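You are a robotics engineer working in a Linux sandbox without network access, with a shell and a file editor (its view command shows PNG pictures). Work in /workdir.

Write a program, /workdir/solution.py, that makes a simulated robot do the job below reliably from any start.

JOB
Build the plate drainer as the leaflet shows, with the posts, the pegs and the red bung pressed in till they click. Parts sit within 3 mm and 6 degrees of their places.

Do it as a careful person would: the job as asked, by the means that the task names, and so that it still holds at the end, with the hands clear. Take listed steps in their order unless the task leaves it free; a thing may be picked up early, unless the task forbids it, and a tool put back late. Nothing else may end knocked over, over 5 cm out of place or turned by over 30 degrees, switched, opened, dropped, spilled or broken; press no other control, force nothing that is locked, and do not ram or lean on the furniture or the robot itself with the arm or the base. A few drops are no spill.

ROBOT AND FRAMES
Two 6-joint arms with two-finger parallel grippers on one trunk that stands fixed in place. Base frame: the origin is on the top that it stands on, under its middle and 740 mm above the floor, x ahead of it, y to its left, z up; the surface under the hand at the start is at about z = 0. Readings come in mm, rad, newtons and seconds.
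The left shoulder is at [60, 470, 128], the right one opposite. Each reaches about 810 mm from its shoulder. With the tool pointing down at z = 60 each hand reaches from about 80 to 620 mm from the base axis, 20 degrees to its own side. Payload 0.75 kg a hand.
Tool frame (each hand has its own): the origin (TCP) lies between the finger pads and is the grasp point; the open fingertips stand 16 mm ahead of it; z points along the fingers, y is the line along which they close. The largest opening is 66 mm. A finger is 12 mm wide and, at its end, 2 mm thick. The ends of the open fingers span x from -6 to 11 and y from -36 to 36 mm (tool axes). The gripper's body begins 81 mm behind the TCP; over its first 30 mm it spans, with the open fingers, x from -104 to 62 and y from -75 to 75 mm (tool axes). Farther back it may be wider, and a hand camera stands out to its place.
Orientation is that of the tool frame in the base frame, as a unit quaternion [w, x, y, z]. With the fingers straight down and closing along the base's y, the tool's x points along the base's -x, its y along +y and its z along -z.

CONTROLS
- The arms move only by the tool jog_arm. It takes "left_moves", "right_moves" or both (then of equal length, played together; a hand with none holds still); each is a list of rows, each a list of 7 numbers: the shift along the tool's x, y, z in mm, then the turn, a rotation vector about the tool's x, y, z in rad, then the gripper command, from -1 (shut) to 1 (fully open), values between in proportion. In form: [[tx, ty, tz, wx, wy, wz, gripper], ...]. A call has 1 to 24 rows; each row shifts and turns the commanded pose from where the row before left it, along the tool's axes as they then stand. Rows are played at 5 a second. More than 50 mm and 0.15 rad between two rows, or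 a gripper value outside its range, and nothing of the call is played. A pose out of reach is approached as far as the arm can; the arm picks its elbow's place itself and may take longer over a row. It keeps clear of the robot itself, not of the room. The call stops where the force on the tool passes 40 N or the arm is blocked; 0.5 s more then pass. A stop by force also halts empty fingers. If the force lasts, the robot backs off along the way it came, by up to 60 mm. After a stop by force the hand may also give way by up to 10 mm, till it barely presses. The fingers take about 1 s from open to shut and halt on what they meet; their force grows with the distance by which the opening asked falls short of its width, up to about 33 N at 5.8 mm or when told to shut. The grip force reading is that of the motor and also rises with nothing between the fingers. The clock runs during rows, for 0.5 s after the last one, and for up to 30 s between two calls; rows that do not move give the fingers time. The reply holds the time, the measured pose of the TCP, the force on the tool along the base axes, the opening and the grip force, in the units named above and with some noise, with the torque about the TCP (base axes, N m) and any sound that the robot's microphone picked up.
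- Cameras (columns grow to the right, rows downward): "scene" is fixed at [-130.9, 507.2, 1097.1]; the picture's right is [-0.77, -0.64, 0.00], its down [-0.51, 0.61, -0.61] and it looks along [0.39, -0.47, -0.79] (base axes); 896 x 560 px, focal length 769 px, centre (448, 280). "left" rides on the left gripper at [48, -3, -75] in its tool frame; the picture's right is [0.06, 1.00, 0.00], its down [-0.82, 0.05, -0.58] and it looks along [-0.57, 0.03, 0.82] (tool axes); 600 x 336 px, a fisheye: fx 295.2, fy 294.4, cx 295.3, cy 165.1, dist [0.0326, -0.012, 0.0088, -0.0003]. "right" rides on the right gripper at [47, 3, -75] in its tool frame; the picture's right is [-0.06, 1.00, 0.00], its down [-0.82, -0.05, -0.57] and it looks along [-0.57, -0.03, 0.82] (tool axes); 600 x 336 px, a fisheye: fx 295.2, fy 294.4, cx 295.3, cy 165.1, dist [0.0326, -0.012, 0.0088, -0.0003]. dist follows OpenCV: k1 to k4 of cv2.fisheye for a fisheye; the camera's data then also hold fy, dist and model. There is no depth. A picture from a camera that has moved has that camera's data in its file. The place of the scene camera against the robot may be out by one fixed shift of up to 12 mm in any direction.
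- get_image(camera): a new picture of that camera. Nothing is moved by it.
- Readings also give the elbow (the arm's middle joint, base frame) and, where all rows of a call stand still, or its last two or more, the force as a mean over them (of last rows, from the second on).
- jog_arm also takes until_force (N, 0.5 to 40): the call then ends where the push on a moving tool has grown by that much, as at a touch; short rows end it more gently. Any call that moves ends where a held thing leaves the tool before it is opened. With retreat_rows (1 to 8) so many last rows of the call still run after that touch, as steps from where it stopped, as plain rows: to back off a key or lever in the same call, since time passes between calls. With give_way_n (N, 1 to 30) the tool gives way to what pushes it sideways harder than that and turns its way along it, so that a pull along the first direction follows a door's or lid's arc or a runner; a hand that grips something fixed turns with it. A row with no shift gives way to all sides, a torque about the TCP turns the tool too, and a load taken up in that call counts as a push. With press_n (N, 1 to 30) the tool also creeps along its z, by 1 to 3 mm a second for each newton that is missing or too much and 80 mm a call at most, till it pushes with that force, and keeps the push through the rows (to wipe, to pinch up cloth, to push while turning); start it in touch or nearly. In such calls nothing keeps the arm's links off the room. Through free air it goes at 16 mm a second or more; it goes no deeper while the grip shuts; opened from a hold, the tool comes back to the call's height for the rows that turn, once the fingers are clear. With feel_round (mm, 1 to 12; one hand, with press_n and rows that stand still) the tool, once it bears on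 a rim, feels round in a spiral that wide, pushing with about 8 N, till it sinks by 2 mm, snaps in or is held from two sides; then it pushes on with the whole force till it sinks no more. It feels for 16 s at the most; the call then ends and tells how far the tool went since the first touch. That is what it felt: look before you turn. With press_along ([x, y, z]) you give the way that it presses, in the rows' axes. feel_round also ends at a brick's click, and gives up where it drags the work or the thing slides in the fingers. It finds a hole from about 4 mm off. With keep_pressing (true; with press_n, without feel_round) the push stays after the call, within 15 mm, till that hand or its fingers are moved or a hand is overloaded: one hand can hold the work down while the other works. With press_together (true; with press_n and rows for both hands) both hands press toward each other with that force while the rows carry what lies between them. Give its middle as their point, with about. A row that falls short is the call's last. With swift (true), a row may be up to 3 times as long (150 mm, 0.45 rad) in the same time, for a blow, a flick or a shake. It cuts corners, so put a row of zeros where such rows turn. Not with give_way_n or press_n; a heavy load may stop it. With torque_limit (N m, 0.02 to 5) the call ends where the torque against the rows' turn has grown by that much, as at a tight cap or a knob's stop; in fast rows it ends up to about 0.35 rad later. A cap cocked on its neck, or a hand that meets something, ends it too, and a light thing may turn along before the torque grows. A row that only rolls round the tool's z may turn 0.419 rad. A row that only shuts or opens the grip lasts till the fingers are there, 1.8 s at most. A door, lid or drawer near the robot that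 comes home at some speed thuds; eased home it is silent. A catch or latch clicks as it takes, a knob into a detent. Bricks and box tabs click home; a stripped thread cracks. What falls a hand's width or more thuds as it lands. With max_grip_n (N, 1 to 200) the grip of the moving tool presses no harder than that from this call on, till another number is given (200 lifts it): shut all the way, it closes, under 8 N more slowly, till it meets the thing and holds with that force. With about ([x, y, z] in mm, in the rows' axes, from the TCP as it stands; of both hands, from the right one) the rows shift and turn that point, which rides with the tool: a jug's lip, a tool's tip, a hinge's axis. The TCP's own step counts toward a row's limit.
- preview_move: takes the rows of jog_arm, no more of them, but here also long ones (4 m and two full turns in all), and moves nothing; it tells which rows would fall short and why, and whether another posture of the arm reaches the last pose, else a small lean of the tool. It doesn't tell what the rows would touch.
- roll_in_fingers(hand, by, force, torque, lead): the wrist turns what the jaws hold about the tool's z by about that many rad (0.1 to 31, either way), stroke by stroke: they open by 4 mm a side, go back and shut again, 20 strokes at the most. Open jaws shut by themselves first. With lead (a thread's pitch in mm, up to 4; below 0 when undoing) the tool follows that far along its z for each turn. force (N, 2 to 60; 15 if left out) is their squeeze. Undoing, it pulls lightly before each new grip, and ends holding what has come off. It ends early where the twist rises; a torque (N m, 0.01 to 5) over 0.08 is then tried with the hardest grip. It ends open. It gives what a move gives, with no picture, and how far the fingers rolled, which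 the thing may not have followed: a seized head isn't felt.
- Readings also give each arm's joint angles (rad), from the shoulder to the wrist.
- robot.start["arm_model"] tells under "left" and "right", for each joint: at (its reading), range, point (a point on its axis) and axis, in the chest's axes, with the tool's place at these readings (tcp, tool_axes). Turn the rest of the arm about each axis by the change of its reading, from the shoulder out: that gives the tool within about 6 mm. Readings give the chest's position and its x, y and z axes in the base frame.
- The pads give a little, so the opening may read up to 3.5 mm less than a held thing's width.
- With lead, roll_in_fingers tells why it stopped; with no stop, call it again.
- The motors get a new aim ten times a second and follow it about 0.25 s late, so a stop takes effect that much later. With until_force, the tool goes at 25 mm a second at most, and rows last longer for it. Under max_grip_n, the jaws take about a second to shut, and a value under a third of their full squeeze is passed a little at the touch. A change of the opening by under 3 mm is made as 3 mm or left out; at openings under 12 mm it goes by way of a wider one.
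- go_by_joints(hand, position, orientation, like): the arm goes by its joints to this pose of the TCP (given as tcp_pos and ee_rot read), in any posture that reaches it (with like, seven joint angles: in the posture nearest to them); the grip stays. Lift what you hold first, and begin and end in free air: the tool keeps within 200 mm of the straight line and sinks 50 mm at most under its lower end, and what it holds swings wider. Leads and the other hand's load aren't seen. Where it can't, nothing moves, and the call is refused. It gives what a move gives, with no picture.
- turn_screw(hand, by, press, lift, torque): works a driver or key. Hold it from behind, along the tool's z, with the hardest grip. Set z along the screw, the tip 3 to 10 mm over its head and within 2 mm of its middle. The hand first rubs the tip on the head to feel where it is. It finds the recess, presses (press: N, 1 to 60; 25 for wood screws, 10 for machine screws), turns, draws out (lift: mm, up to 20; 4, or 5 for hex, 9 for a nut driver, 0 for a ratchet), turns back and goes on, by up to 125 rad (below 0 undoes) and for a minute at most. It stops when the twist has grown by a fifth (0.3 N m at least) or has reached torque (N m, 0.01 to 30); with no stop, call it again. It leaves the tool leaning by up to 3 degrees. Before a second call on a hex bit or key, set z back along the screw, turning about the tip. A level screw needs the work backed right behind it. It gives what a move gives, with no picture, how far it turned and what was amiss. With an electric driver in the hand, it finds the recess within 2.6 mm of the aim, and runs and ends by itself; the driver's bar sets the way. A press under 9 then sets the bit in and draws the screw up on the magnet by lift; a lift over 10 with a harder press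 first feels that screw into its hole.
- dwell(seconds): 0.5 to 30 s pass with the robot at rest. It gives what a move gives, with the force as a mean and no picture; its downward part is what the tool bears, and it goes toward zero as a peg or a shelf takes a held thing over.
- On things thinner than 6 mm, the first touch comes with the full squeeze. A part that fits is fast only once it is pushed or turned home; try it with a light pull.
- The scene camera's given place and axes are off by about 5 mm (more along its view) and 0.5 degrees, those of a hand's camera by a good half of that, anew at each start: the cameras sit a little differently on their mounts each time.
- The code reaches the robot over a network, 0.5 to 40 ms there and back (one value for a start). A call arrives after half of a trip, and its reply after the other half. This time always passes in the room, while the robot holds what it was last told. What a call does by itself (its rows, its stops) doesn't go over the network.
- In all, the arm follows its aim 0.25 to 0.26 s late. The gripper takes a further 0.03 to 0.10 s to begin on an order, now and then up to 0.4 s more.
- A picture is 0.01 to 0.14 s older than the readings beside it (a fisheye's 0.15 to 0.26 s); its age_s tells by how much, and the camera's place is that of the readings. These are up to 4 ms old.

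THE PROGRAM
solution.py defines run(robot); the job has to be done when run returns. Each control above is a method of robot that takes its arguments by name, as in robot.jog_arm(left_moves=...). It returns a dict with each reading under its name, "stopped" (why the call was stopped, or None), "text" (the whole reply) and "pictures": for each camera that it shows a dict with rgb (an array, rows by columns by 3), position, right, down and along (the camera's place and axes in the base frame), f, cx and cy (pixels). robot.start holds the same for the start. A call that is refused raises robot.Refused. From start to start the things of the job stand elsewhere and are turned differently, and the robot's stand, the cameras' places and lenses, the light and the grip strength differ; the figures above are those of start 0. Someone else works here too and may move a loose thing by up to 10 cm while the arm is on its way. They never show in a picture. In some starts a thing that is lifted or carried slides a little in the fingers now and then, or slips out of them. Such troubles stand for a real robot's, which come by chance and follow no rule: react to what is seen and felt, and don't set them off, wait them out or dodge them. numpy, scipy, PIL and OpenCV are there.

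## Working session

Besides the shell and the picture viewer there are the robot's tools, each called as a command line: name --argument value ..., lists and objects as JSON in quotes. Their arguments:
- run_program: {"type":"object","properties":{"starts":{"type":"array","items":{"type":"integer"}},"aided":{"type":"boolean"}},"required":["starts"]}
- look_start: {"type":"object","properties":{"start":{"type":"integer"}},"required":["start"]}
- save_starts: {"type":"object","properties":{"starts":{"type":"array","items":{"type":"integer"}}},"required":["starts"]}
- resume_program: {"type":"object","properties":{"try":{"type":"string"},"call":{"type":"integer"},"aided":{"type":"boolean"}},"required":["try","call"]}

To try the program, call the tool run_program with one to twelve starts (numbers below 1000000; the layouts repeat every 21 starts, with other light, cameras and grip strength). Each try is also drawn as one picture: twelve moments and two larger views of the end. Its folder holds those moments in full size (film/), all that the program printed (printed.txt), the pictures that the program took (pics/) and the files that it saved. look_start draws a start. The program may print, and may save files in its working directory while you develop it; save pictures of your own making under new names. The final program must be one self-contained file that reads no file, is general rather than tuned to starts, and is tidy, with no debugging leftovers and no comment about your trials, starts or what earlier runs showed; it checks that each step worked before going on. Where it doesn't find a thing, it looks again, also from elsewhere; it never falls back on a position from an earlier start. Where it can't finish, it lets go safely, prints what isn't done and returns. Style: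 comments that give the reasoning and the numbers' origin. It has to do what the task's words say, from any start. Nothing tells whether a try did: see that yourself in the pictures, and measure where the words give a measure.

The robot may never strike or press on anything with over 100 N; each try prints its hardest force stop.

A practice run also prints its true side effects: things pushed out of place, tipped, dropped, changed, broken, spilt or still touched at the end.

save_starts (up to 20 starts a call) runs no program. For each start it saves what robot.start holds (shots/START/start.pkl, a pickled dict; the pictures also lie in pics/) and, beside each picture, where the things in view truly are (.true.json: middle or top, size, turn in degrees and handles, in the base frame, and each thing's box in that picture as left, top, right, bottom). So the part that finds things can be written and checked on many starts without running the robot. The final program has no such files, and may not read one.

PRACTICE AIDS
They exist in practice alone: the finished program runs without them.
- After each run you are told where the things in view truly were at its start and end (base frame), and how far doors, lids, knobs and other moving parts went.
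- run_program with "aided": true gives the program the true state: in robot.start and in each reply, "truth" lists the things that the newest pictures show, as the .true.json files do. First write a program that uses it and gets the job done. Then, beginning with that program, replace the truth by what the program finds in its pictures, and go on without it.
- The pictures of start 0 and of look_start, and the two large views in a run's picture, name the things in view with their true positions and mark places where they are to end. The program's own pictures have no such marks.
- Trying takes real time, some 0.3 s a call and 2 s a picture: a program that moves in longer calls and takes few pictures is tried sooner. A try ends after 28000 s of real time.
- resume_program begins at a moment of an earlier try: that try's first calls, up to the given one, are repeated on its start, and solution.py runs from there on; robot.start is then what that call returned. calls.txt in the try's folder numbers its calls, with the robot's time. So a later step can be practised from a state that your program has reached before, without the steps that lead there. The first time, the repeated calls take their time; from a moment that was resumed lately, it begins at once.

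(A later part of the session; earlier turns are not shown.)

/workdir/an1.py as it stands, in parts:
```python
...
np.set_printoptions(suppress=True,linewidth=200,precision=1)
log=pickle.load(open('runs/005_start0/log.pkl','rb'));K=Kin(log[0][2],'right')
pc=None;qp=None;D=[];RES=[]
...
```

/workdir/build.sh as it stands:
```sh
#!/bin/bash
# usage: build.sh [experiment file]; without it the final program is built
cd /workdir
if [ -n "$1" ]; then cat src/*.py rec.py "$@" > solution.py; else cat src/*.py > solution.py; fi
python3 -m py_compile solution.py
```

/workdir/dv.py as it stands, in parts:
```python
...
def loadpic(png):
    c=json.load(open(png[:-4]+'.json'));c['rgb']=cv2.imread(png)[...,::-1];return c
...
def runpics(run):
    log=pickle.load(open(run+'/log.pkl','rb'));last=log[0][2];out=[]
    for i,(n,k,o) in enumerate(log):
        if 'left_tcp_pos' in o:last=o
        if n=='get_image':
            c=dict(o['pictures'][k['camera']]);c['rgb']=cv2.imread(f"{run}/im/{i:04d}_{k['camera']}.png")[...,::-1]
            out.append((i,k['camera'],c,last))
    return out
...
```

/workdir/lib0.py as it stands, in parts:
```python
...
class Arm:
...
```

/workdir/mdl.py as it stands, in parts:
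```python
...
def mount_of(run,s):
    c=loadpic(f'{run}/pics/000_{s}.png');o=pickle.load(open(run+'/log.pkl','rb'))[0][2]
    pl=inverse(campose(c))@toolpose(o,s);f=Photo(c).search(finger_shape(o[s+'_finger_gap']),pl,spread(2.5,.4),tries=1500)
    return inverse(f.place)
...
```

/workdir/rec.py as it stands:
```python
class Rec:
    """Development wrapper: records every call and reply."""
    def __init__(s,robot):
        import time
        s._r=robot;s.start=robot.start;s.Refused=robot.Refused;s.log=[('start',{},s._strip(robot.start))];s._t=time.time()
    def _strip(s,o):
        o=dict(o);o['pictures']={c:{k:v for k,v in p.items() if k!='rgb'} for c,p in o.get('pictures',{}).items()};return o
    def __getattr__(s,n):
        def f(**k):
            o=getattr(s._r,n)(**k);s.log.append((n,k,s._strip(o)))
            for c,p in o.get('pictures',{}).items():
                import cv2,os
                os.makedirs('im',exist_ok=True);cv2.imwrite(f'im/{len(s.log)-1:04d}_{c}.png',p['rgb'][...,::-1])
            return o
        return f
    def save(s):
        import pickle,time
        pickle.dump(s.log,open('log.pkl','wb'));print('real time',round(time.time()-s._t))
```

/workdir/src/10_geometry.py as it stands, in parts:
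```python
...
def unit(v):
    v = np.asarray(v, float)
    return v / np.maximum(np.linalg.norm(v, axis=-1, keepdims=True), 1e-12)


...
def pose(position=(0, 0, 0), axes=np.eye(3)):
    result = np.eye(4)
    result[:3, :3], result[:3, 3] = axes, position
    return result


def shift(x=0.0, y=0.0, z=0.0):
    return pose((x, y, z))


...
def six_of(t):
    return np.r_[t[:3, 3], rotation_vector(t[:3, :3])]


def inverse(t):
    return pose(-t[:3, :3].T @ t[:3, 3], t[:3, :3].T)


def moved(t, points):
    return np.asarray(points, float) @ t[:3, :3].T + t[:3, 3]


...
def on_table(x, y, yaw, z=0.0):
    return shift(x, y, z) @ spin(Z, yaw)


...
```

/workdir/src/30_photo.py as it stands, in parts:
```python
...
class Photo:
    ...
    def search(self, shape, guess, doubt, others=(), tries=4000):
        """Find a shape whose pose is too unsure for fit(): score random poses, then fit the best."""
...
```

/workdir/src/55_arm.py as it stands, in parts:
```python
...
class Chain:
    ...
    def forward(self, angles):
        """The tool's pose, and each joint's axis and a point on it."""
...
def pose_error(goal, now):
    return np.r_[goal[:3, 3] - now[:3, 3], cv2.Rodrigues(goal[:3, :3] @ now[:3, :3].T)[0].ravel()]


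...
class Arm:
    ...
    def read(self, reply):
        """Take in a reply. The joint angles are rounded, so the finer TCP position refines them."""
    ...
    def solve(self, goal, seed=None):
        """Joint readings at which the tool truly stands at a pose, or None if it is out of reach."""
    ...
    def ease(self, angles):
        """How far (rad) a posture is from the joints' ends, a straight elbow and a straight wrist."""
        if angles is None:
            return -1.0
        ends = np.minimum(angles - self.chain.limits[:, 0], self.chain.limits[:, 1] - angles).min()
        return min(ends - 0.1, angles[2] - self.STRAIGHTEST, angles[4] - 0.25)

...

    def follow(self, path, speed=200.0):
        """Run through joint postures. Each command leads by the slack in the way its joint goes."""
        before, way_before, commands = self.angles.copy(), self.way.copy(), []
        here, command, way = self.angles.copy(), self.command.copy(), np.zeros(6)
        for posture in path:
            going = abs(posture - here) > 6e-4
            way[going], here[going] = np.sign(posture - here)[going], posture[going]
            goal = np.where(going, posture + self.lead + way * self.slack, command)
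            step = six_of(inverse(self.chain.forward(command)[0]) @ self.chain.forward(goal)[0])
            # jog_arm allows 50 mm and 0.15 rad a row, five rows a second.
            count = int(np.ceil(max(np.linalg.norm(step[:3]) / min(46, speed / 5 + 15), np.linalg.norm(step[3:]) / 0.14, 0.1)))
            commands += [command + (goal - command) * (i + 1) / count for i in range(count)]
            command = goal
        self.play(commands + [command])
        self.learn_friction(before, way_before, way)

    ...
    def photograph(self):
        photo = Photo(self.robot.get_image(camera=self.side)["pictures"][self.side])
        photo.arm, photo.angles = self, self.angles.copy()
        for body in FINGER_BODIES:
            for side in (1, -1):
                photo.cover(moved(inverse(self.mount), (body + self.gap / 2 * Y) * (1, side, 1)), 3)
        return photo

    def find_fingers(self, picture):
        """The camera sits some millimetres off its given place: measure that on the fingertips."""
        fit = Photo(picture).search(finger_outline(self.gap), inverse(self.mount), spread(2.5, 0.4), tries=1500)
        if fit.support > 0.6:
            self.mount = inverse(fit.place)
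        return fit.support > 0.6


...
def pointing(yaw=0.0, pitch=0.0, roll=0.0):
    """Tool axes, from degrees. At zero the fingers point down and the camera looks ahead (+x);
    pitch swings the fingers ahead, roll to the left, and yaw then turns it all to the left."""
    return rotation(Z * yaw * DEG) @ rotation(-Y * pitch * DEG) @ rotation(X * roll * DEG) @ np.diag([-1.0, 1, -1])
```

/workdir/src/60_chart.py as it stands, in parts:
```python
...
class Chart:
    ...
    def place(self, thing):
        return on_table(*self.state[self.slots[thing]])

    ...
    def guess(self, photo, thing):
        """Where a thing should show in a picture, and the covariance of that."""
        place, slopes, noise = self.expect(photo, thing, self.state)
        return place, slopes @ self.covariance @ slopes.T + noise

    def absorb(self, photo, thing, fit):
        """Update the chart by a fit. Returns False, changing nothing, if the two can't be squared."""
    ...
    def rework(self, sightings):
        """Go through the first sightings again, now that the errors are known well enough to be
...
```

View /workdir/v/a.png

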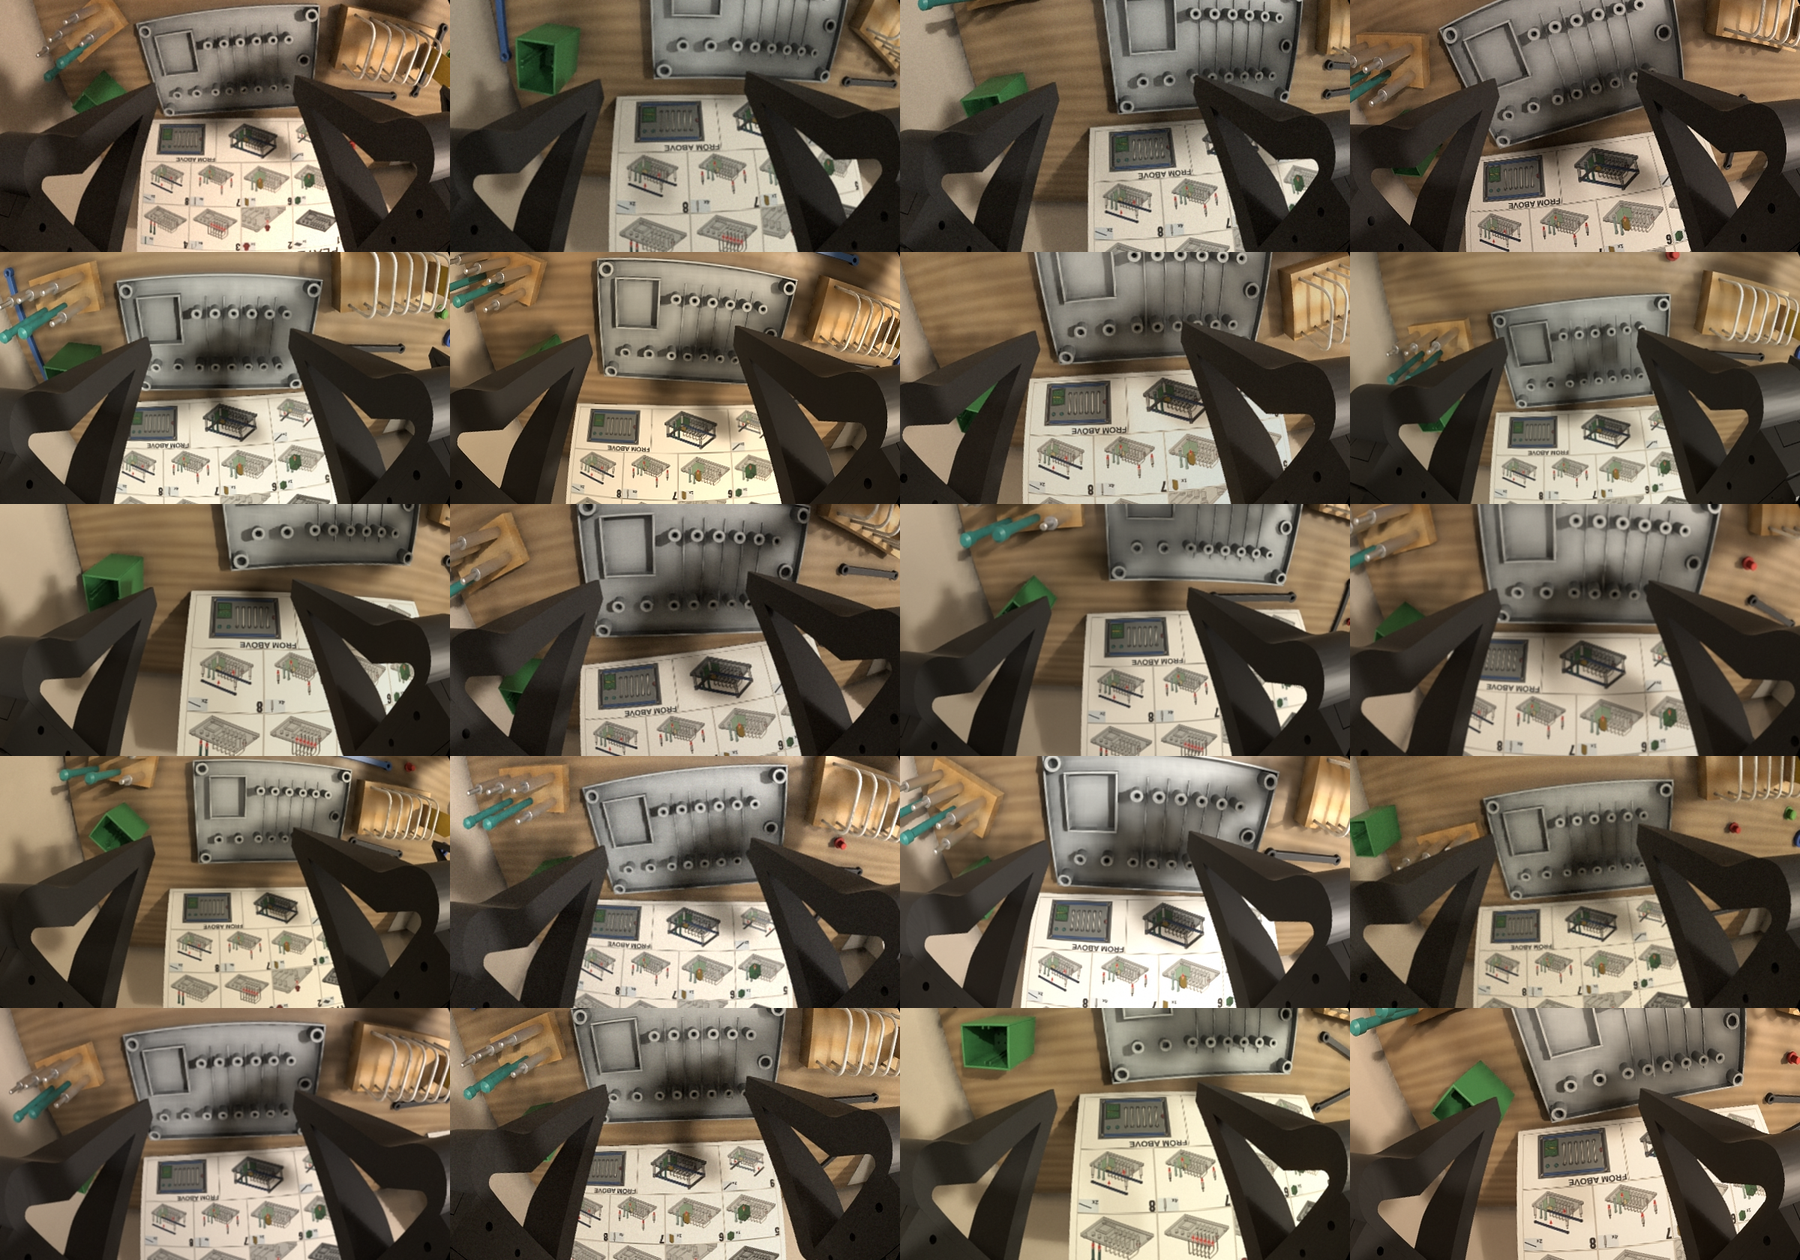

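View /workdir/v/b.png

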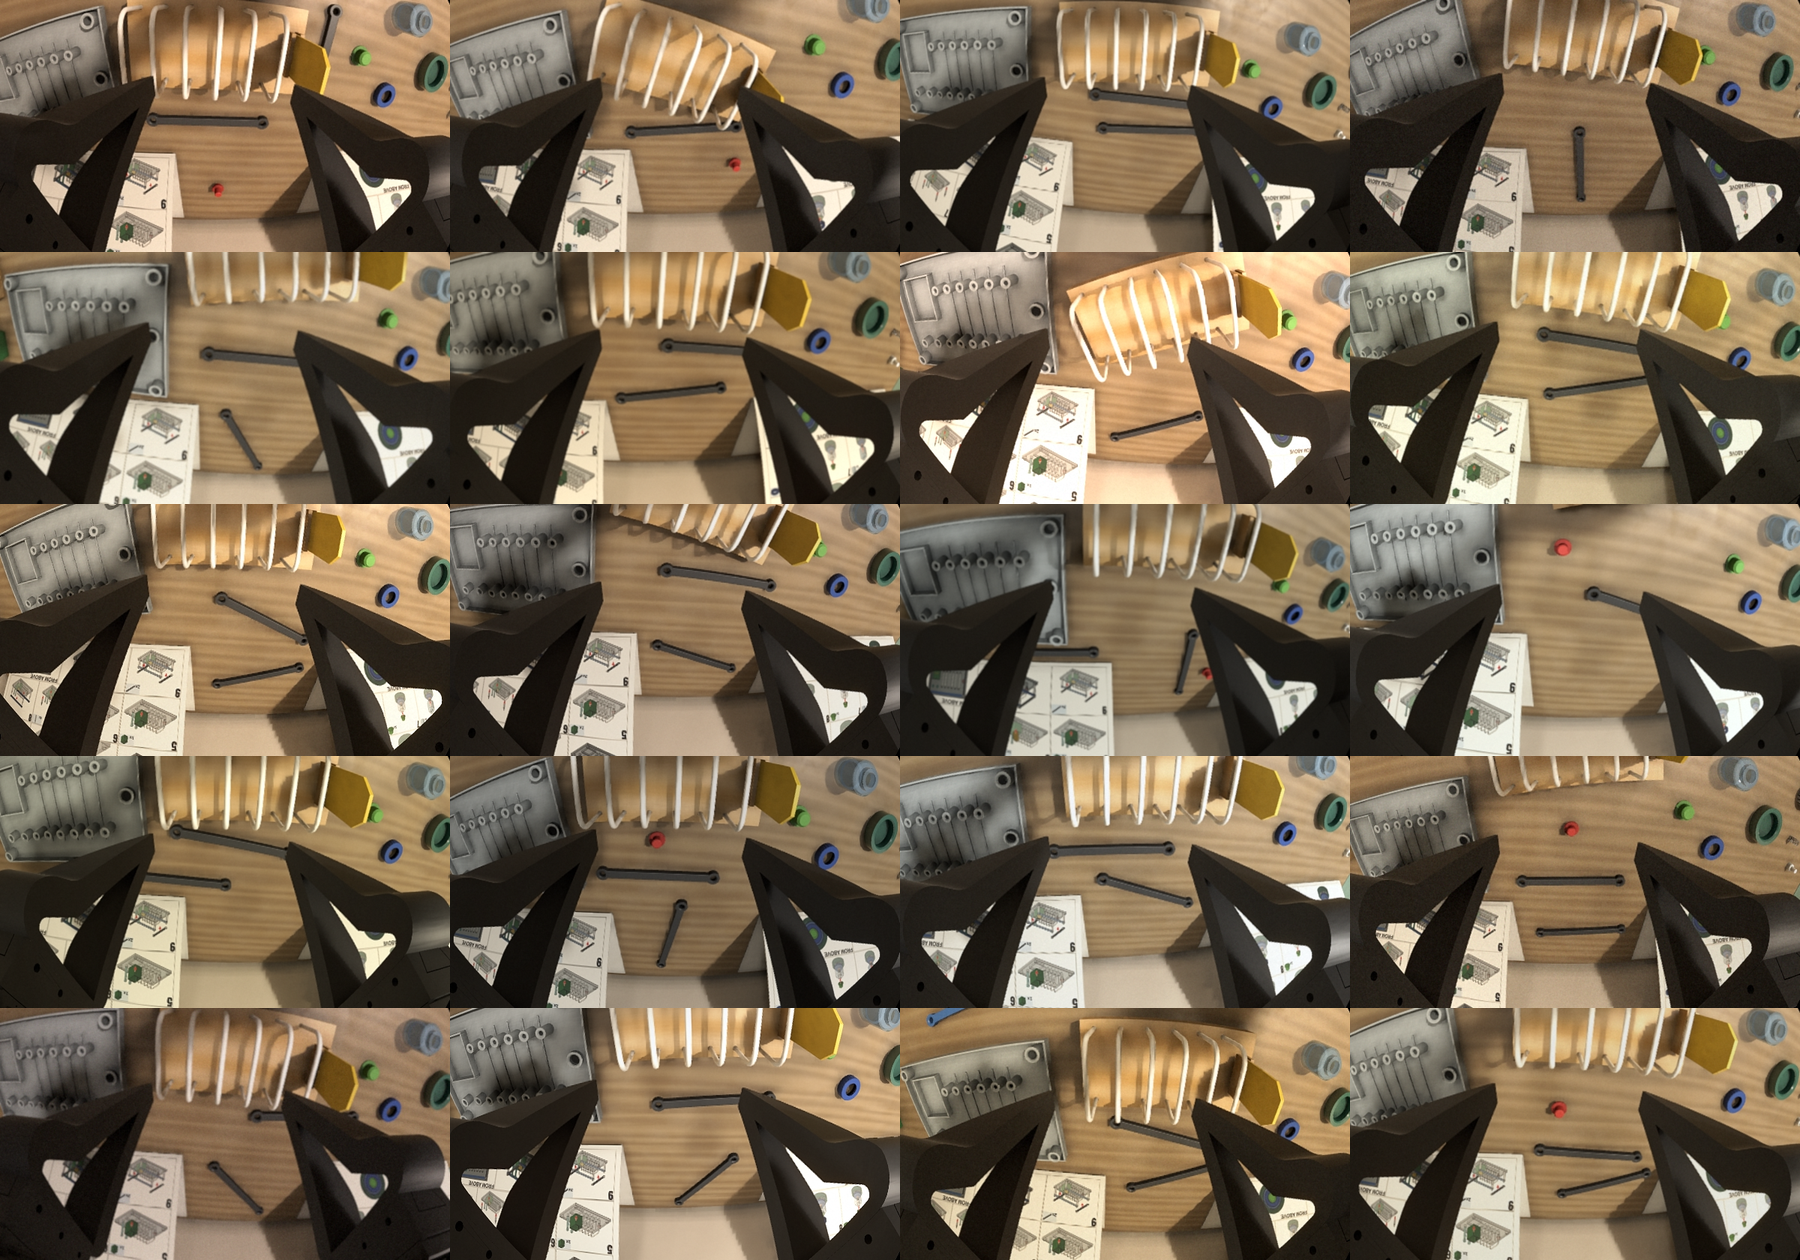

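```bash
cd /workdir && cat > t2.py <<'E'
from dv import *
run='runs/005_start0'
log=pickle.load(open(run+'/log.pkl','rb'))
class Fake:
    start=dict(log[0][2]);start['pictures']={s:loadpic(f'{run}/pics/000_{s}.png') for s in('left','right')}
    def get_image(s,camera):return {'pictures':{camera:s.pic}}
rob=Fake();L,R=Arm(rob,'left'),Arm(rob,'right')
for a in(L,R):print(a.find_fingers(rob.start['pictures'][a.side]))
ch=Chart([L,R]);ch.put('base',on_table(395,-200,-90*DEG),30,6)
S=[]
for k,(i,cam,c,o) in enumerate(runpics(run)[:40]):
    if cam!='right':continue
    R.read(o);rob.pic=c;ph=R.photograph();t=time.time()
    g,d=ch.guess(ph,'base');f=ph.search(BASE,g,d);t1=time.time()-t
    e=six_of(inverse(g)@f.place)
    ok=ch.absorb(ph,'base',f) if f.support>0.5 else None
    print(k,'sup %.2f'%f.support,f.count,e[:3],e[3:]/DEG,np.sqrt(np.diag(d))[:3],ok,'%.2f %.2f'%(t1,time.time()-t-t1))
    if ok:S.append((ph,'base',f))
    if k==5:ch.rework(S);print('rework',R.errors[:3],R.errors[3:12]/DEG)
print(R.errors[:3],R.errors[3:12]/DEG,R.errors[12:15],R.errors[15:]/DEG,ch.state[-3:])
E
python3 t2.py
```

```text
True
True
0 sup 0.73 642 [  5.41  -9.31 -16.19] [-5.45  0.99  0.57] [47.74 42.89 28.55] True 0.69 0.02
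1 sup 0.78 799 [-2.78  0.16 -2.5 ] [-1.44  0.27  0.12] [2.95 3.73 5.48] True 0.65 0.02
2 sup 0.80 466 [ 0.74 -1.26 -1.01] [-0.   -0.01  0.05] [3.37 2.56 2.71] True 0.64 0.01
3 sup 0.83 626 [0.13 0.24 0.46] [ 0.01  0.01 -0.01] [0.65 0.65 0.62] True 0.03 0.01
4 sup 0.81 608 [ 0.11  0.33 -0.29] [ 0.   -0.01 -0.04] [0.54 0.62 0.56] True 0.02 0.01
5 sup 0.76 681 [ 0.53 -0.26 -0.5 ] [ 0.   -0.08 -0.03] [0.6  0.79 0.6 ] True 0.03 0.01
rework [-0.68  0.06 -0.52] [-0.23 -0.17  0.01  0.48 -0.17  0.47 -5.46 -1.65  0.11]
6 sup 0.76 741 [ 0.05 -0.25  0.02] [-0.03  0.02 -0.01] [0.6  0.65 0.54] True 0.03 0.01
7 sup 0.79 546 [-0.65 -0.04 -0.1 ] [-0.06  0.09  0.01] [0.61 0.61 0.37] True 0.02 0.01
8 sup 0.80 757 [-0.25  0.49  0.34] [ 0.11  0.05 -0.05] [0.65 0.62 0.47] True 0.03 0.01
9 sup 0.82 628 [-0.11  0.23  0.16] [0.04 0.02 0.03] [0.51 0.51 0.38] True 0.03 0.01
10 sup 0.77 715 [0.12 0.5  0.03] [ 0.02 -0.06  0.03] [0.57 0.51 0.44] True 0.03 0.01
11 sup 0.77 755 [-0.47 -0.3   0.33] [-0.01  0.1   0.01] [0.58 0.62 0.51] True 0.03 0.01
12 sup 0.78 793 [ 0.01 -0.07  0.42] [-0.03  0.05 -0.03] [0.59 0.61 0.38] True 0.03 0.01
13 sup 0.75 898 [ 0.17  0.09 -0.04] [-0.02 -0.    0.  ] [0.61 0.54 0.42] True 0.03 0.01
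14 sup 0.73 729 [-0.22 -0.19 -0.16] [-0.07  0.02  0.04] [0.61 0.54 0.47] True 0.03 0.01
15 sup 0.80 581 [ 0.12 -0.23  0.21] [-0.01 -0.    0.01] [0.54 0.55 0.36] True 0.02 0.01
16 sup 0.79 707 [-0.09 -0.15 -0.16] [-0.03  0.01 -0.01] [0.53 0.53 0.34] True 0.03 0.01
17 sup 0.79 806 [-0.37 -0.17 -0.15] [-0.01  0.04  0.  ] [0.52 0.52 0.36] True 0.03 0.01
18 sup 0.75 538 [-0.3   0.04 -0.21] [-0.03  0.06 -0.01] [0.57 0.5  0.46] True 0.02 0.01
19 sup 0.79 638 [-0.36  0.01 -0.09] [0.01 0.03 0.  ] [0.45 0.47 0.35] True 0.03 0.01
20 sup 0.80 715 [ 0.18 -0.16 -0.08] [-0.02 -0.02 -0.  ] [0.47 0.49 0.39] True 0.03 0.01
21 sup 0.79 652 [-0.35  0.18 -0.12] [ 0.03 -0.    0.07] [0.43 0.44 0.34] True 0.03 0.01
22 sup 0.72 832 [-0.23  0.15  0.23] [ 0.05  0.05 -0.03] [0.52 0.5  0.42] True 0.03 0.01
23 sup 0.76 563 [-0.1   0.09 -0.06] [ 0.01 -0.02  0.05] [0.54 0.56 0.4 ] True 0.02 0.01
24 sup 0.81 608 [-0.12 -0.03 -0.01] [-0.01  0.02 -0.  ] [0.54 0.52 0.35] True 0.03 0.01
25 sup 0.73 821 [ 0.32 -0.18  0.12] [-0.07 -0.04  0.03] [0.53 0.57 0.45] True 0.03 0.01
26 sup 0.82 693 [-0.24  0.07  0.13] [0.04 0.07 0.03] [0.44 0.45 0.33] True 0.03 0.01
27 sup 0.80 705 [-0.05  0.13  0.14] [ 0.03  0.05 -0.01] [0.44 0.45 0.32] True 0.03 0.01
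28 sup 0.81 709 [-0.22  0.36 -0.23] [0.05 0.04 0.01] [0.44 0.45 0.32] True 0.03 0.01
29 sup 0.81 708 [0.22 0.27 0.06] [0.05 0.   0.01] [0.44 0.44 0.32] True 0.03 0.01
30 sup 0.80 689 [-0.15  0.29 -0.06] [0.04 0.05 0.  ] [0.43 0.44 0.32] True 0.03 0.01
31 sup 0.81 691 [-0.18 -0.13  0.08] [0.   0.03 0.07] [0.43 0.44 0.32] True 0.03 0.01
32 sup 0.81 702 [0.04 0.18 0.25] [0.01 0.02 0.02] [0.43 0.44 0.32] True 0.03 0.01
33 sup 0.82 710 [ 0.03 -0.07  0.09] [-0.02  0.02  0.02] [0.44 0.44 0.31] True 0.03 0.01
34 sup 0.82 714 [-0.2   0.1   0.21] [0.01 0.05 0.02] [0.44 0.44 0.31] True 0.03 0.01
35 sup 0.82 708 [-0.05 -0.04 -0.21] [0.01 0.04 0.  ] [0.44 0.44 0.31] True 0.03 0.01
36 sup 0.81 702 [ 0.24 -0.24 -0.48] [-0.03  0.   -0.  ] [0.43 0.44 0.31] True 0.03 0.01
37 sup 0.81 693 [-0.11 -0.11 -0.05] [-0.    0.04  0.  ] [0.43 0.43 0.31] True 0.03 0.01
38 sup 0.81 701 [-0.14 -0.05 -0.09] [-0.    0.03  0.04] [0.43 0.43 0.31] True 0.03 0.01
39 sup 0.81 706 [-0.22 -0.07 -0.02] [-0.01  0.04  0.02] [0.43 0.43 0.31] True 0.03 0.01
[-0.76  0.18 -0.53] [-0.32 -0.13 -0.01 -0.19 -0.32  0.52 -5.48 -1.72  0.2 ] [-0.48  0.09 -0.05] [-0.07 -0.24  0.01  0.06 -0.08 -0.37] [ 422.23 -206.31   -1.53]
```

```bash
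cd /workdir && python3 - <<'E'
import pickle,numpy as np
s=pickle.load(open('shots/0/start.pkl','rb'))
print(s.keys());m=s['arm_model']['right'];print(m['range']);print(m['at']);print(m['point']);print(m['axis']);print(s['text'][:1500] if 'text' in s else '')
E
cat > e1.py <<'E'
SIGHT = unit((-0.3, 0, 0.95))
def view_pose(arm, target, distance, axes):
    return pose(np.asarray(target) - axes @ (SIGHT * distance + arm.mount[:3, 3]), axes)
def run(robot):
    robot=Rec(robot)
    np.set_printoptions(suppress=True,linewidth=200,precision=2)
    try: go(robot)
    finally: robot.save()
def hop(arm,goal,high=200):
    q=arm.solve(goal)
    if arm.ease(q)<0: print('  out of reach',arm.side,goal[:3,3]);return False
    here=arm.tool
    try:
        path=[]
        if here[2,3]<high-5:
            up=arm.solve(shift(0,0,high-here[2,3])@here,arm.angles)
            if arm.ease(up)>-0.05:path.append(up)
        if goal[2,3]<high-5:
            up=arm.solve(shift(0,0,high-goal[2,3])@goal,q)
            if arm.ease(up)>-0.05:path.append(up)
        arm.follow(path+[q])
    except Trouble as t:print(t);return False
    print('  miss',pose_error(goal,arm.tool)[:3],pose_error(goal,arm.tool)[3:]/DEG,end=' ')
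    return True
def go(robot):
    L,R=Arm(robot,'left'),Arm(robot,'right')
    for a in(L,R):print(a.find_fingers(robot.start['pictures'][a.side]))
    T={}
    for t in robot.start['truth']:T.setdefault(t['name'],[]).append(t)
    print({k:len(v) for k,v in T.items()})
    ch=Chart([L,R]);ch.put('base',on_table(395,-200,-90*DEG),30,6)
    S=[]
    def see(arm):
        ph=arm.photograph();g,d=ch.guess(ph,'base');f=ph.search(BASE,g,d);e=six_of(inverse(g)@f.place)
        ok=ch.absorb(ph,'base',f) if f.support>0.5 and f.count>100 else None
        print(arm.side,len(robot.log)-1,'sup %.2f'%f.support,f.count,e[:3],e[3:]/DEG,np.sqrt(np.diag(d))[:3],ok)
        if ok:S.append((ph,'base',f))
    hop(L,pose((250,280,260),pointing(-40)))
    for k,(yaw,pitch,roll,dist,off) in enumerate([(0,-5,0,350,0),(70,25,0,280,-40),(-20,20,25,260,40),(40,-15,-22,230,0),(110,10,20,220,60)]):
        c=moved(ch.place('base'),(off,0,16))
        if hop(R,view_pose(R,c,dist,pointing(yaw,pitch,roll)),0):see(R)
    ch.rework(S)
    def tour(arm,c,views):
        for yaw,pitch,roll,dist in views:
            if hop(arm,view_pose(arm,c,dist,pointing(yaw,pitch,roll))):see(arm)
    hop(R,pose((300,-400,280),pointing(20)))
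    c=moved(ch.place('base'),(-60,0,16))
    for yaw,pitch,roll,dist in [(-60,35,0,350),(-15,15,-35,330),(-100,35,20,330),(-50,25,0,260),(-70,50,0,300)]:
        if hop(L,view_pose(L,c,dist,pointing(yaw,pitch,roll)),0):see(L)
    ch.rework(S)
    print(ch.state[-3:],L.errors[6:12]/DEG,R.errors[6:12]/DEG)
    hoops=np.mean([t['centre'] for t in T['plate hoop']],0)
    tour(L,hoops,[(-60,10,0,250),(0,0,0,230),(-90,30,0,250),(-20,40,0,230),(-130,20,0,220),(-45,35,0,230)])
    tour(L,np.array(T['caddy divider'][0]['centre']),[(-90,45,0,160),(-30,35,0,160),(-130,35,0,160),(0,0,-20,190)])
    tour(L,np.array(T['drain bung'][0]['centre']),[(-30,35,0,120),(-30,55,0,130),(-10,35,-10,130)])
    for t in T['short rail']:tour(L,np.array(t['centre']),[(-10,10,0,230),(-60,25,0,220)])
    hop(L,pose((250,280,260),pointing(-40)))
    tour(R,np.array(T['spoon caddy'][0]['centre'])+(0,0,20),[(0,-15,0,170),(40,20,0,170),(-40,20,0,200),(90,-5,0,170),(0,35,0,190)])
    posts=np.mean([t['centre'] for t in T['corner post']],0)+(20,20,10)
    tour(R,posts,[(0,-10,0,220),(90,30,0,210),(-70,30,0,210),(30,35,0,200),(140,25,0,210),(-30,20,0,200)])
    for t in T['long rail']:
        e=np.array([np.cos(t['yaw']*DEG),np.sin(t['yaw']*DEG),0]);e*=np.sign(e[1])
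        tour(R,np.array(t['centre']),[(0,-10,0,260)])
        tour(R,np.array(t['centre'])+120*e,[(90,15,0,140),(20,10,0,140)])
    tour(R,np.array([520,-200,100]),[(0,40,0,330),(40,40,0,300)])
    # servo test
    for p in [(-96,-45,80),(134,-84,90),(-134,84,120),(70,48,100)]:
        g=pose(moved(ch.place('base'),p),pointing(40,10))
        if hop(R,g):
            for i in range(5):R.go(g);print(pose_error(g,R.tool)[:3],end=' ')
            print(R.slack*1e3)
    hop(R,pose((300,-300,280),pointing(20)))
E
./build.sh e1.py
```

```text
dict_keys(['stopped', 'text', 'clock', 'left_tcp_pos', 'left_ee_rot', 'left_contact_force', 'left_ft_torque', 'left_finger_gap', 'left_grasp_force', 'left_joint angles', 'left_elbow', 'right_tcp_pos', 'right_ee_rot', 'right_contact_force', 'right_ft_torque', 'right_finger_gap', 'right_grasp_force', 'right_joint angles', 'right_elbow', 'chest position', 'chest axes', 'pictures', 'arm_model'])
[[-3.05433, 3.05433], [-1.81514, 1.22173], [0.0, 0.0], [0.03491, 3.10669], [-3.05433, 3.05433], [-1.8326, 2.19911], [-3.05433, 3.05433]]
[0.86464, 0.05847, 0.0, 1.25803, 0.00419, 1.83818, 0.85975]
[[60.0, -470.0, -48.0], [60.0, -470.0, 0.0], [60.0, -470.0, 0.0], [110.0, -411.4, 296.0], [235.6, -264.1, 346.3], [298.4, -190.5, 371.5], [297.2, -191.3, 266.8]]
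[[0.0, 0.0, 1.0], [-0.7608, 0.6489, 0.0], [0.0, 0.0, 0.0], [-0.7608, 0.6489, 0.0], [0.6281, 0.7364, 0.2516], [-0.7615, 0.6481, 0.004], [-0.0115, -0.0074, -0.9999]]
clock: 0.0
left_tcp_pos: [341.3, 87.4, 212.0]
left_ee_rot: [-0.005, 0.003, 1.0, 0.007]
left_contact_force: [1.8, -0.8, 1.5]
left_ft_torque: [0.05, -0.02, 0.01]
left_finger_gap: 66.0
left_grasp_force: 0.1
left_joint angles: [0.937, 0.435, 0.0, 1.012, 0.002, 1.712, 0.932]
left_elbow: [167.1, 325.0, 375.0]
right_tcp_pos: [296.2, -191.9, 299.8]
right_ee_rot: [-0.005, -0.003, 1.0, -0.003]
right_contact_force: [-0.7, -0.2, 0.1]
right_ft_torque: [0.05, 0.03, -0.02]
right_finger_gap: 66.0
right_grasp_force: 0.1
right_joint angles: [0.864, 0.059, 0.0, 1.258, 0.003, 1.838, 0.86]
right_elbow: [110.1, -411.0, 424.1]
chest position: [0.0, -0.1, 128.0]
chest axes: [[1.0, 0.0004, 0.0], [-0.0004, 1.0, 0.0], [0.0, 0.0, 1.0]]
```

run_program --starts '[0,1]' --aided true

```text
start 0: the program crashed; ended at 5 s after 4 calls; force stops 0; side effects: none; picture: runs/006_start0/film.png
truly, at the start (base frame, mm): drainer base middle [411.0, -190.0, 16.0], turned -86.0 degrees; plate hoop middle [358.0, 160.0, 52.0], turned -92.0 degrees; plate hoop middle [357.0, 130.0, 52.0], turned -92.0 degrees; plate hoop middle [356.0, 100.0, 52.0], turned -92.0 degrees; plate hoop middle [355.0, 70.0, 52.0], turned -92.0 degrees; plate hoop middle [354.0, 40.0, 52.0], turned -92.0 degrees; plate hoop middle [353.0, 10.0, 52.0], turned -92.0 degrees; spoon caddy middle [456.0, -456.0, 43.0], turned -56.0 degrees; caddy divider middle [359.0, 190.0, 81.0], turned -2.0 degrees; long rail middle [153.0, -71.0, 5.0], turned 76.0 degrees; short rail middle [383.0, 251.0, 5.0], turned -6.0 degrees; long rail middle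 [226.0, -340.0, 5.0], turned -90.0 degrees; short rail middle [476.0, 90.0, 5.0], turned -91.0 degrees; drain bung middle [625.0, 110.0, 13.0], turned -159.0 degrees; corner post middle [279.0, -411.0, 60.0], turned -65.0 degrees; corner post middle [298.0, -452.0, 60.0], turned -65.0 degrees
truly, at the end (base frame, mm): drainer base middle [411.0, -190.0, 16.0], turned -86.0 degrees; plate hoop middle [358.0, 160.0, 52.0], turned -92.0 degrees; plate hoop middle [357.0, 130.0, 52.0], turned -92.0 degrees; plate hoop middle [356.0, 100.0, 52.0], turned -92.0 degrees; plate hoop middle [355.0, 70.0, 52.0], turned -92.0 degrees; plate hoop middle [354.0, 40.0, 52.0], turned -92.0 degrees; plate hoop middle [353.0, 10.0, 52.0], turned -92.0 degrees; spoon caddy middle [456.0, -456.0, 43.0], turned -56.0 degrees; caddy divider middle [359.0, 190.0, 81.0], turned -2.0 degrees; long rail middle [153.0, -71.0, 5.0], turned 76.0 degrees; short rail middle [383.0, 251.0, 5.0], turned -6.0 degrees; long rail middle [226.0, -340.0, 5.0], turned -90.0 degrees; short rail middle [476.0, 90.0, 5.0], turned -91.0 degrees; drain bung middle [625.0, 110.0, 13.0], turned -159.0 degrees; corner post middle [279.0, -411.0, 60.0], turned -65.0 degrees; corner post middle [298.0, -452.0, 60.0], turned -65.0 degrees
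True
True
{'drainer base': 1, 'plate hoop': 6, 'spoon caddy': 1, 'caddy divider': 1, 'long rail': 2, 'short rail': 2, 'drain bung': 1, 'corner post': 2}
  miss [ 0.83 -2.17 -0.69] [0.58 0.41 0.04]   miss [-0.85  0.52  2.18] [ 0.19 -0.19  0.16] right 3 sup 0.83 908 [-21.94 -12.39   0.56] [-4.93  3.43  3.78] [50.54 49.87 28.77] True
real time 7
Traceback (most recent call last):
  File "solution.py", line 849, in run
    try: go(robot)
         ~~^^^^^^^
  File "solution.py", line 883, in go
    if hop(R,view_pose(R,c,dist,pointing(yaw,pitch,roll)),0):see(R)
       ~~~^^^^^^^^^^^^^^^^^^^^^^^^^^^^^^^^^^^^^^^^^^^^^^^^^^
  File "solution.py", line 863, in hop
    arm.follow(path+[q])
    ~~~~~~~~~~^^^^^^^^^^
  File "solution.py", line 662, in follow
    self.play(commands + [command])
    ~~~~~~~~~^^^^^^^^^^^^^^^^^^^^^^
  File "solution.py", line 642, in play
    reply = self.robot.jog_arm(**{self.side + "_moves": rows}, **options)
  File "solution.py", line 834, in f
    o=getattr(s._r,n)(**k);s.log.append((n,k,s._strip(o)))
Refused: row 1 steps farther than a row can; nothing moved

start 1: the program crashed; ended at 30 s after 19 calls; force stops 0; side effects: none; picture: runs/006_start1/film.png
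truly, at the start (base frame, mm): drainer base middle [404.0, -223.0, 16.0], turned -90.0 degrees; plate hoop middle [401.0, 131.0, 52.0], turned -110.0 degrees; plate hoop middle [391.0, 103.0, 52.0], turned -110.0 degrees; plate hoop middle [381.0, 75.0, 52.0], turned -110.0 degrees; plate hoop middle [370.0, 47.0, 52.0], turned -110.0 degrees; plate hoop middle [360.0, 19.0, 52.0], turned -110.0 degrees; plate hoop middle [350.0, -10.0, 52.0], turned -110.0 degrees; spoon caddy middle [451.0, -516.0, 43.0], turned -106.0 degrees; caddy divider middle [411.0, 160.0, 81.0], turned -20.0 degrees; long rail middle [135.0, -191.0, 5.0], turned 56.0 degrees; short rail middle [248.0, 49.0, 5.0], turned -95.0 degrees; long rail middle [316.0, -603.0, 5.0], turned -9.0 degrees; short rail middle [500.0, 77.0, 5.0], turned -88.0 degrees; drain bung middle [575.0, 170.0, 13.0], turned -70.0 degrees; corner post middle [206.0, -451.0, 60.0], turned -57.0 degrees; corner post middle [230.0, -489.0, 60.0], turned -57.0 degrees
truly, at the end (base frame, mm): drainer base middle [404.0, -223.0, 16.0], turned -90.0 degrees; plate hoop middle [401.0, 131.0, 52.0], turned -110.0 degrees; plate hoop middle [391.0, 103.0, 52.0], turned -110.0 degrees; plate hoop middle [381.0, 75.0, 52.0], turned -110.0 degrees; plate hoop middle [370.0, 47.0, 52.0], turned -110.0 degrees; plate hoop middle [360.0, 19.0, 52.0], turned -110.0 degrees; plate hoop middle [350.0, -10.0, 52.0], turned -110.0 degrees; spoon caddy middle [451.0, -516.0, 43.0], turned -106.0 degrees; caddy divider middle [411.0, 160.0, 81.0], turned -20.0 degrees; long rail middle [135.0, -191.0, 5.0], turned 56.0 degrees; short rail middle [248.0, 49.0, 5.0], turned -95.0 degrees; long rail middle [316.0, -603.0, 5.0],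 turned -9.0 degrees; short rail middle [500.0, 77.0, 5.0], turned -88.0 degrees; drain bung middle [575.0, 170.0, 13.0], turned -70.0 degrees; corner post middle [206.0, -451.0, 60.0], turned -57.0 degrees; corner post middle [230.0, -489.0, 60.0], turned -57.0 degrees
True
True
{'drainer base': 1, 'plate hoop': 6, 'spoon caddy': 1, 'caddy divider': 1, 'long rail': 2, 'short rail': 2, 'drain bung': 1, 'corner post': 2}
  miss [ 0.77 -2.23 -1.79] [ 0.58  0.24 -0.04]   miss [ 1.94 -2.03  3.75] [ 0.35 -0.03  0.07] right 3 sup 0.80 948 [43.57  4.55  1.03] [-0.99 -2.77 -3.02] [50.79 49.88 28.89] True
  miss [-1.99  1.47 -3.76] [-0.18  0.64 -0.29] right 5 sup 0.75 657 [-0.71  3.78  0.01] [-0.65  0.38  0.07] [4.46 5.56 4.43] True
  miss [-1.11  0.18 -2.03] [0.04 0.42 0.47] right 7 sup 0.73 800 [0.2  0.94 1.24] [ 0.07 -0.03 -0.02] [1.67 1.45 1.86] True
  miss [ 1.18 -0.94  5.14] [ 0.52 -1.56 -0.51] right 9 sup 0.78 741 [0.54 0.22 0.43] [-0.02 -0.31  0.08] [1.06 0.81 0.73] True
  miss [-1.    0.82 -0.98] [-0.15  0.2   0.43] right 11 sup 0.72 846 [ 0.27  0.64 -0.08] [-0.05  0.14 -0.05] [0.75 0.88 0.78] True
  miss [ 3.13  0.32 -1.16] [-0.5   0.51 -0.32]   miss [4.14 2.88 3.95] [-0.88 -0.47  0.27] left 14 sup 0.60 963 [ 8.18  9.82 -2.08] [-1.45 -0.62  2.21] [39.65 45.58 59.73] True
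  miss [-2.32 -1.73  3.47] [ 0.22 -0.18 -0.56] left 16 sup 0.65 936 [-0.72 -5.31 -5.17] [-0.6   0.89 -0.12] [2.29 4.32 5.48] True
  miss [ 0.21  1.58 -1.3 ] [-0.2   0.27  0.23] left 18 sup 0.63 1002 [-2.25  1.41 -1.44] [0.17 0.38 0.08] [1.2  2.24 1.49] True
real time 49
Traceback (most recent call last):
  File "solution.py", line 849, in run
    try: go(robot)
         ~~^^^^^^^
  File "solution.py", line 891, in go
    if hop(L,view_pose(L,c,dist,pointing(yaw,pitch,roll)),0):see(L)
       ~~~^^^^^^^^^^^^^^^^^^^^^^^^^^^^^^^^^^^^^^^^^^^^^^^^^^
  File "solution.py", line 863, in hop
    arm.follow(path+[q])
    ~~~~~~~~~~^^^^^^^^^^
  File "solution.py", line 662, in follow
    self.play(commands + [command])
    ~~~~~~~~~^^^^^^^^^^^^^^^^^^^^^^
  File "solution.py", line 642, in play
    reply = self.robot.jog_arm(**{self.side + "_moves": rows}, **options)
  File "solution.py", line 834, in f
    o=getattr(s._r,n)(**k);s.log.append((n,k,s._strip(o)))
Refused: row 6 steps farther than a row can; nothing moved
```

```bash
cd /workdir && python3 - <<'E'
s=open('src/55_arm.py').read()
old=s[s.index("            step = six_of(inverse(self.chain.forward(command)[0])"):s.index("            command = goal\n")]
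new='''            commands += self.rows_between(command, goal, speed)
'''
s=s.replace(old,new)
s=s.replace('''    def follow(self, path, speed=200.0):''','''    def rows_between(self, first, last, speed):
        """Even steps of the joints that jog_arm accepts: 50 mm and 0.15 rad a row, five a second."""
        count = 1
        while True:
            steps = np.linspace(first, last, count + 1)
            poses = [self.chain.forward(step)[0] for step in steps]
            moves = np.array([pose_error(b, a) for a, b in zip(poses, poses[1:])])
            excess = max(np.linalg.norm(moves[:, :3], axis=1).max() / min(48, speed / 5 + 15),
                         np.linalg.norm(moves[:, 3:], axis=1).max() / 0.145, abs(steps[1] - first).max() / 0.2)
            if excess <= 1:
                return list(steps[1:])
            count = max(count + 1, int(count * excess))

    def follow(self, path, speed=200.0):''')
open('src/55_arm.py','w').write(s)
s=open('rec.py').read()
s=s.replace("print('real time',round(time.time()-s._t))","print('real time',round(time.time()-s._t),'from',time.strftime('%H:%M:%S',time.gmtime(s._t)))")
open('rec.py','w').write(s)
E
./build.sh e1.py
```

```text
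(no output)
```

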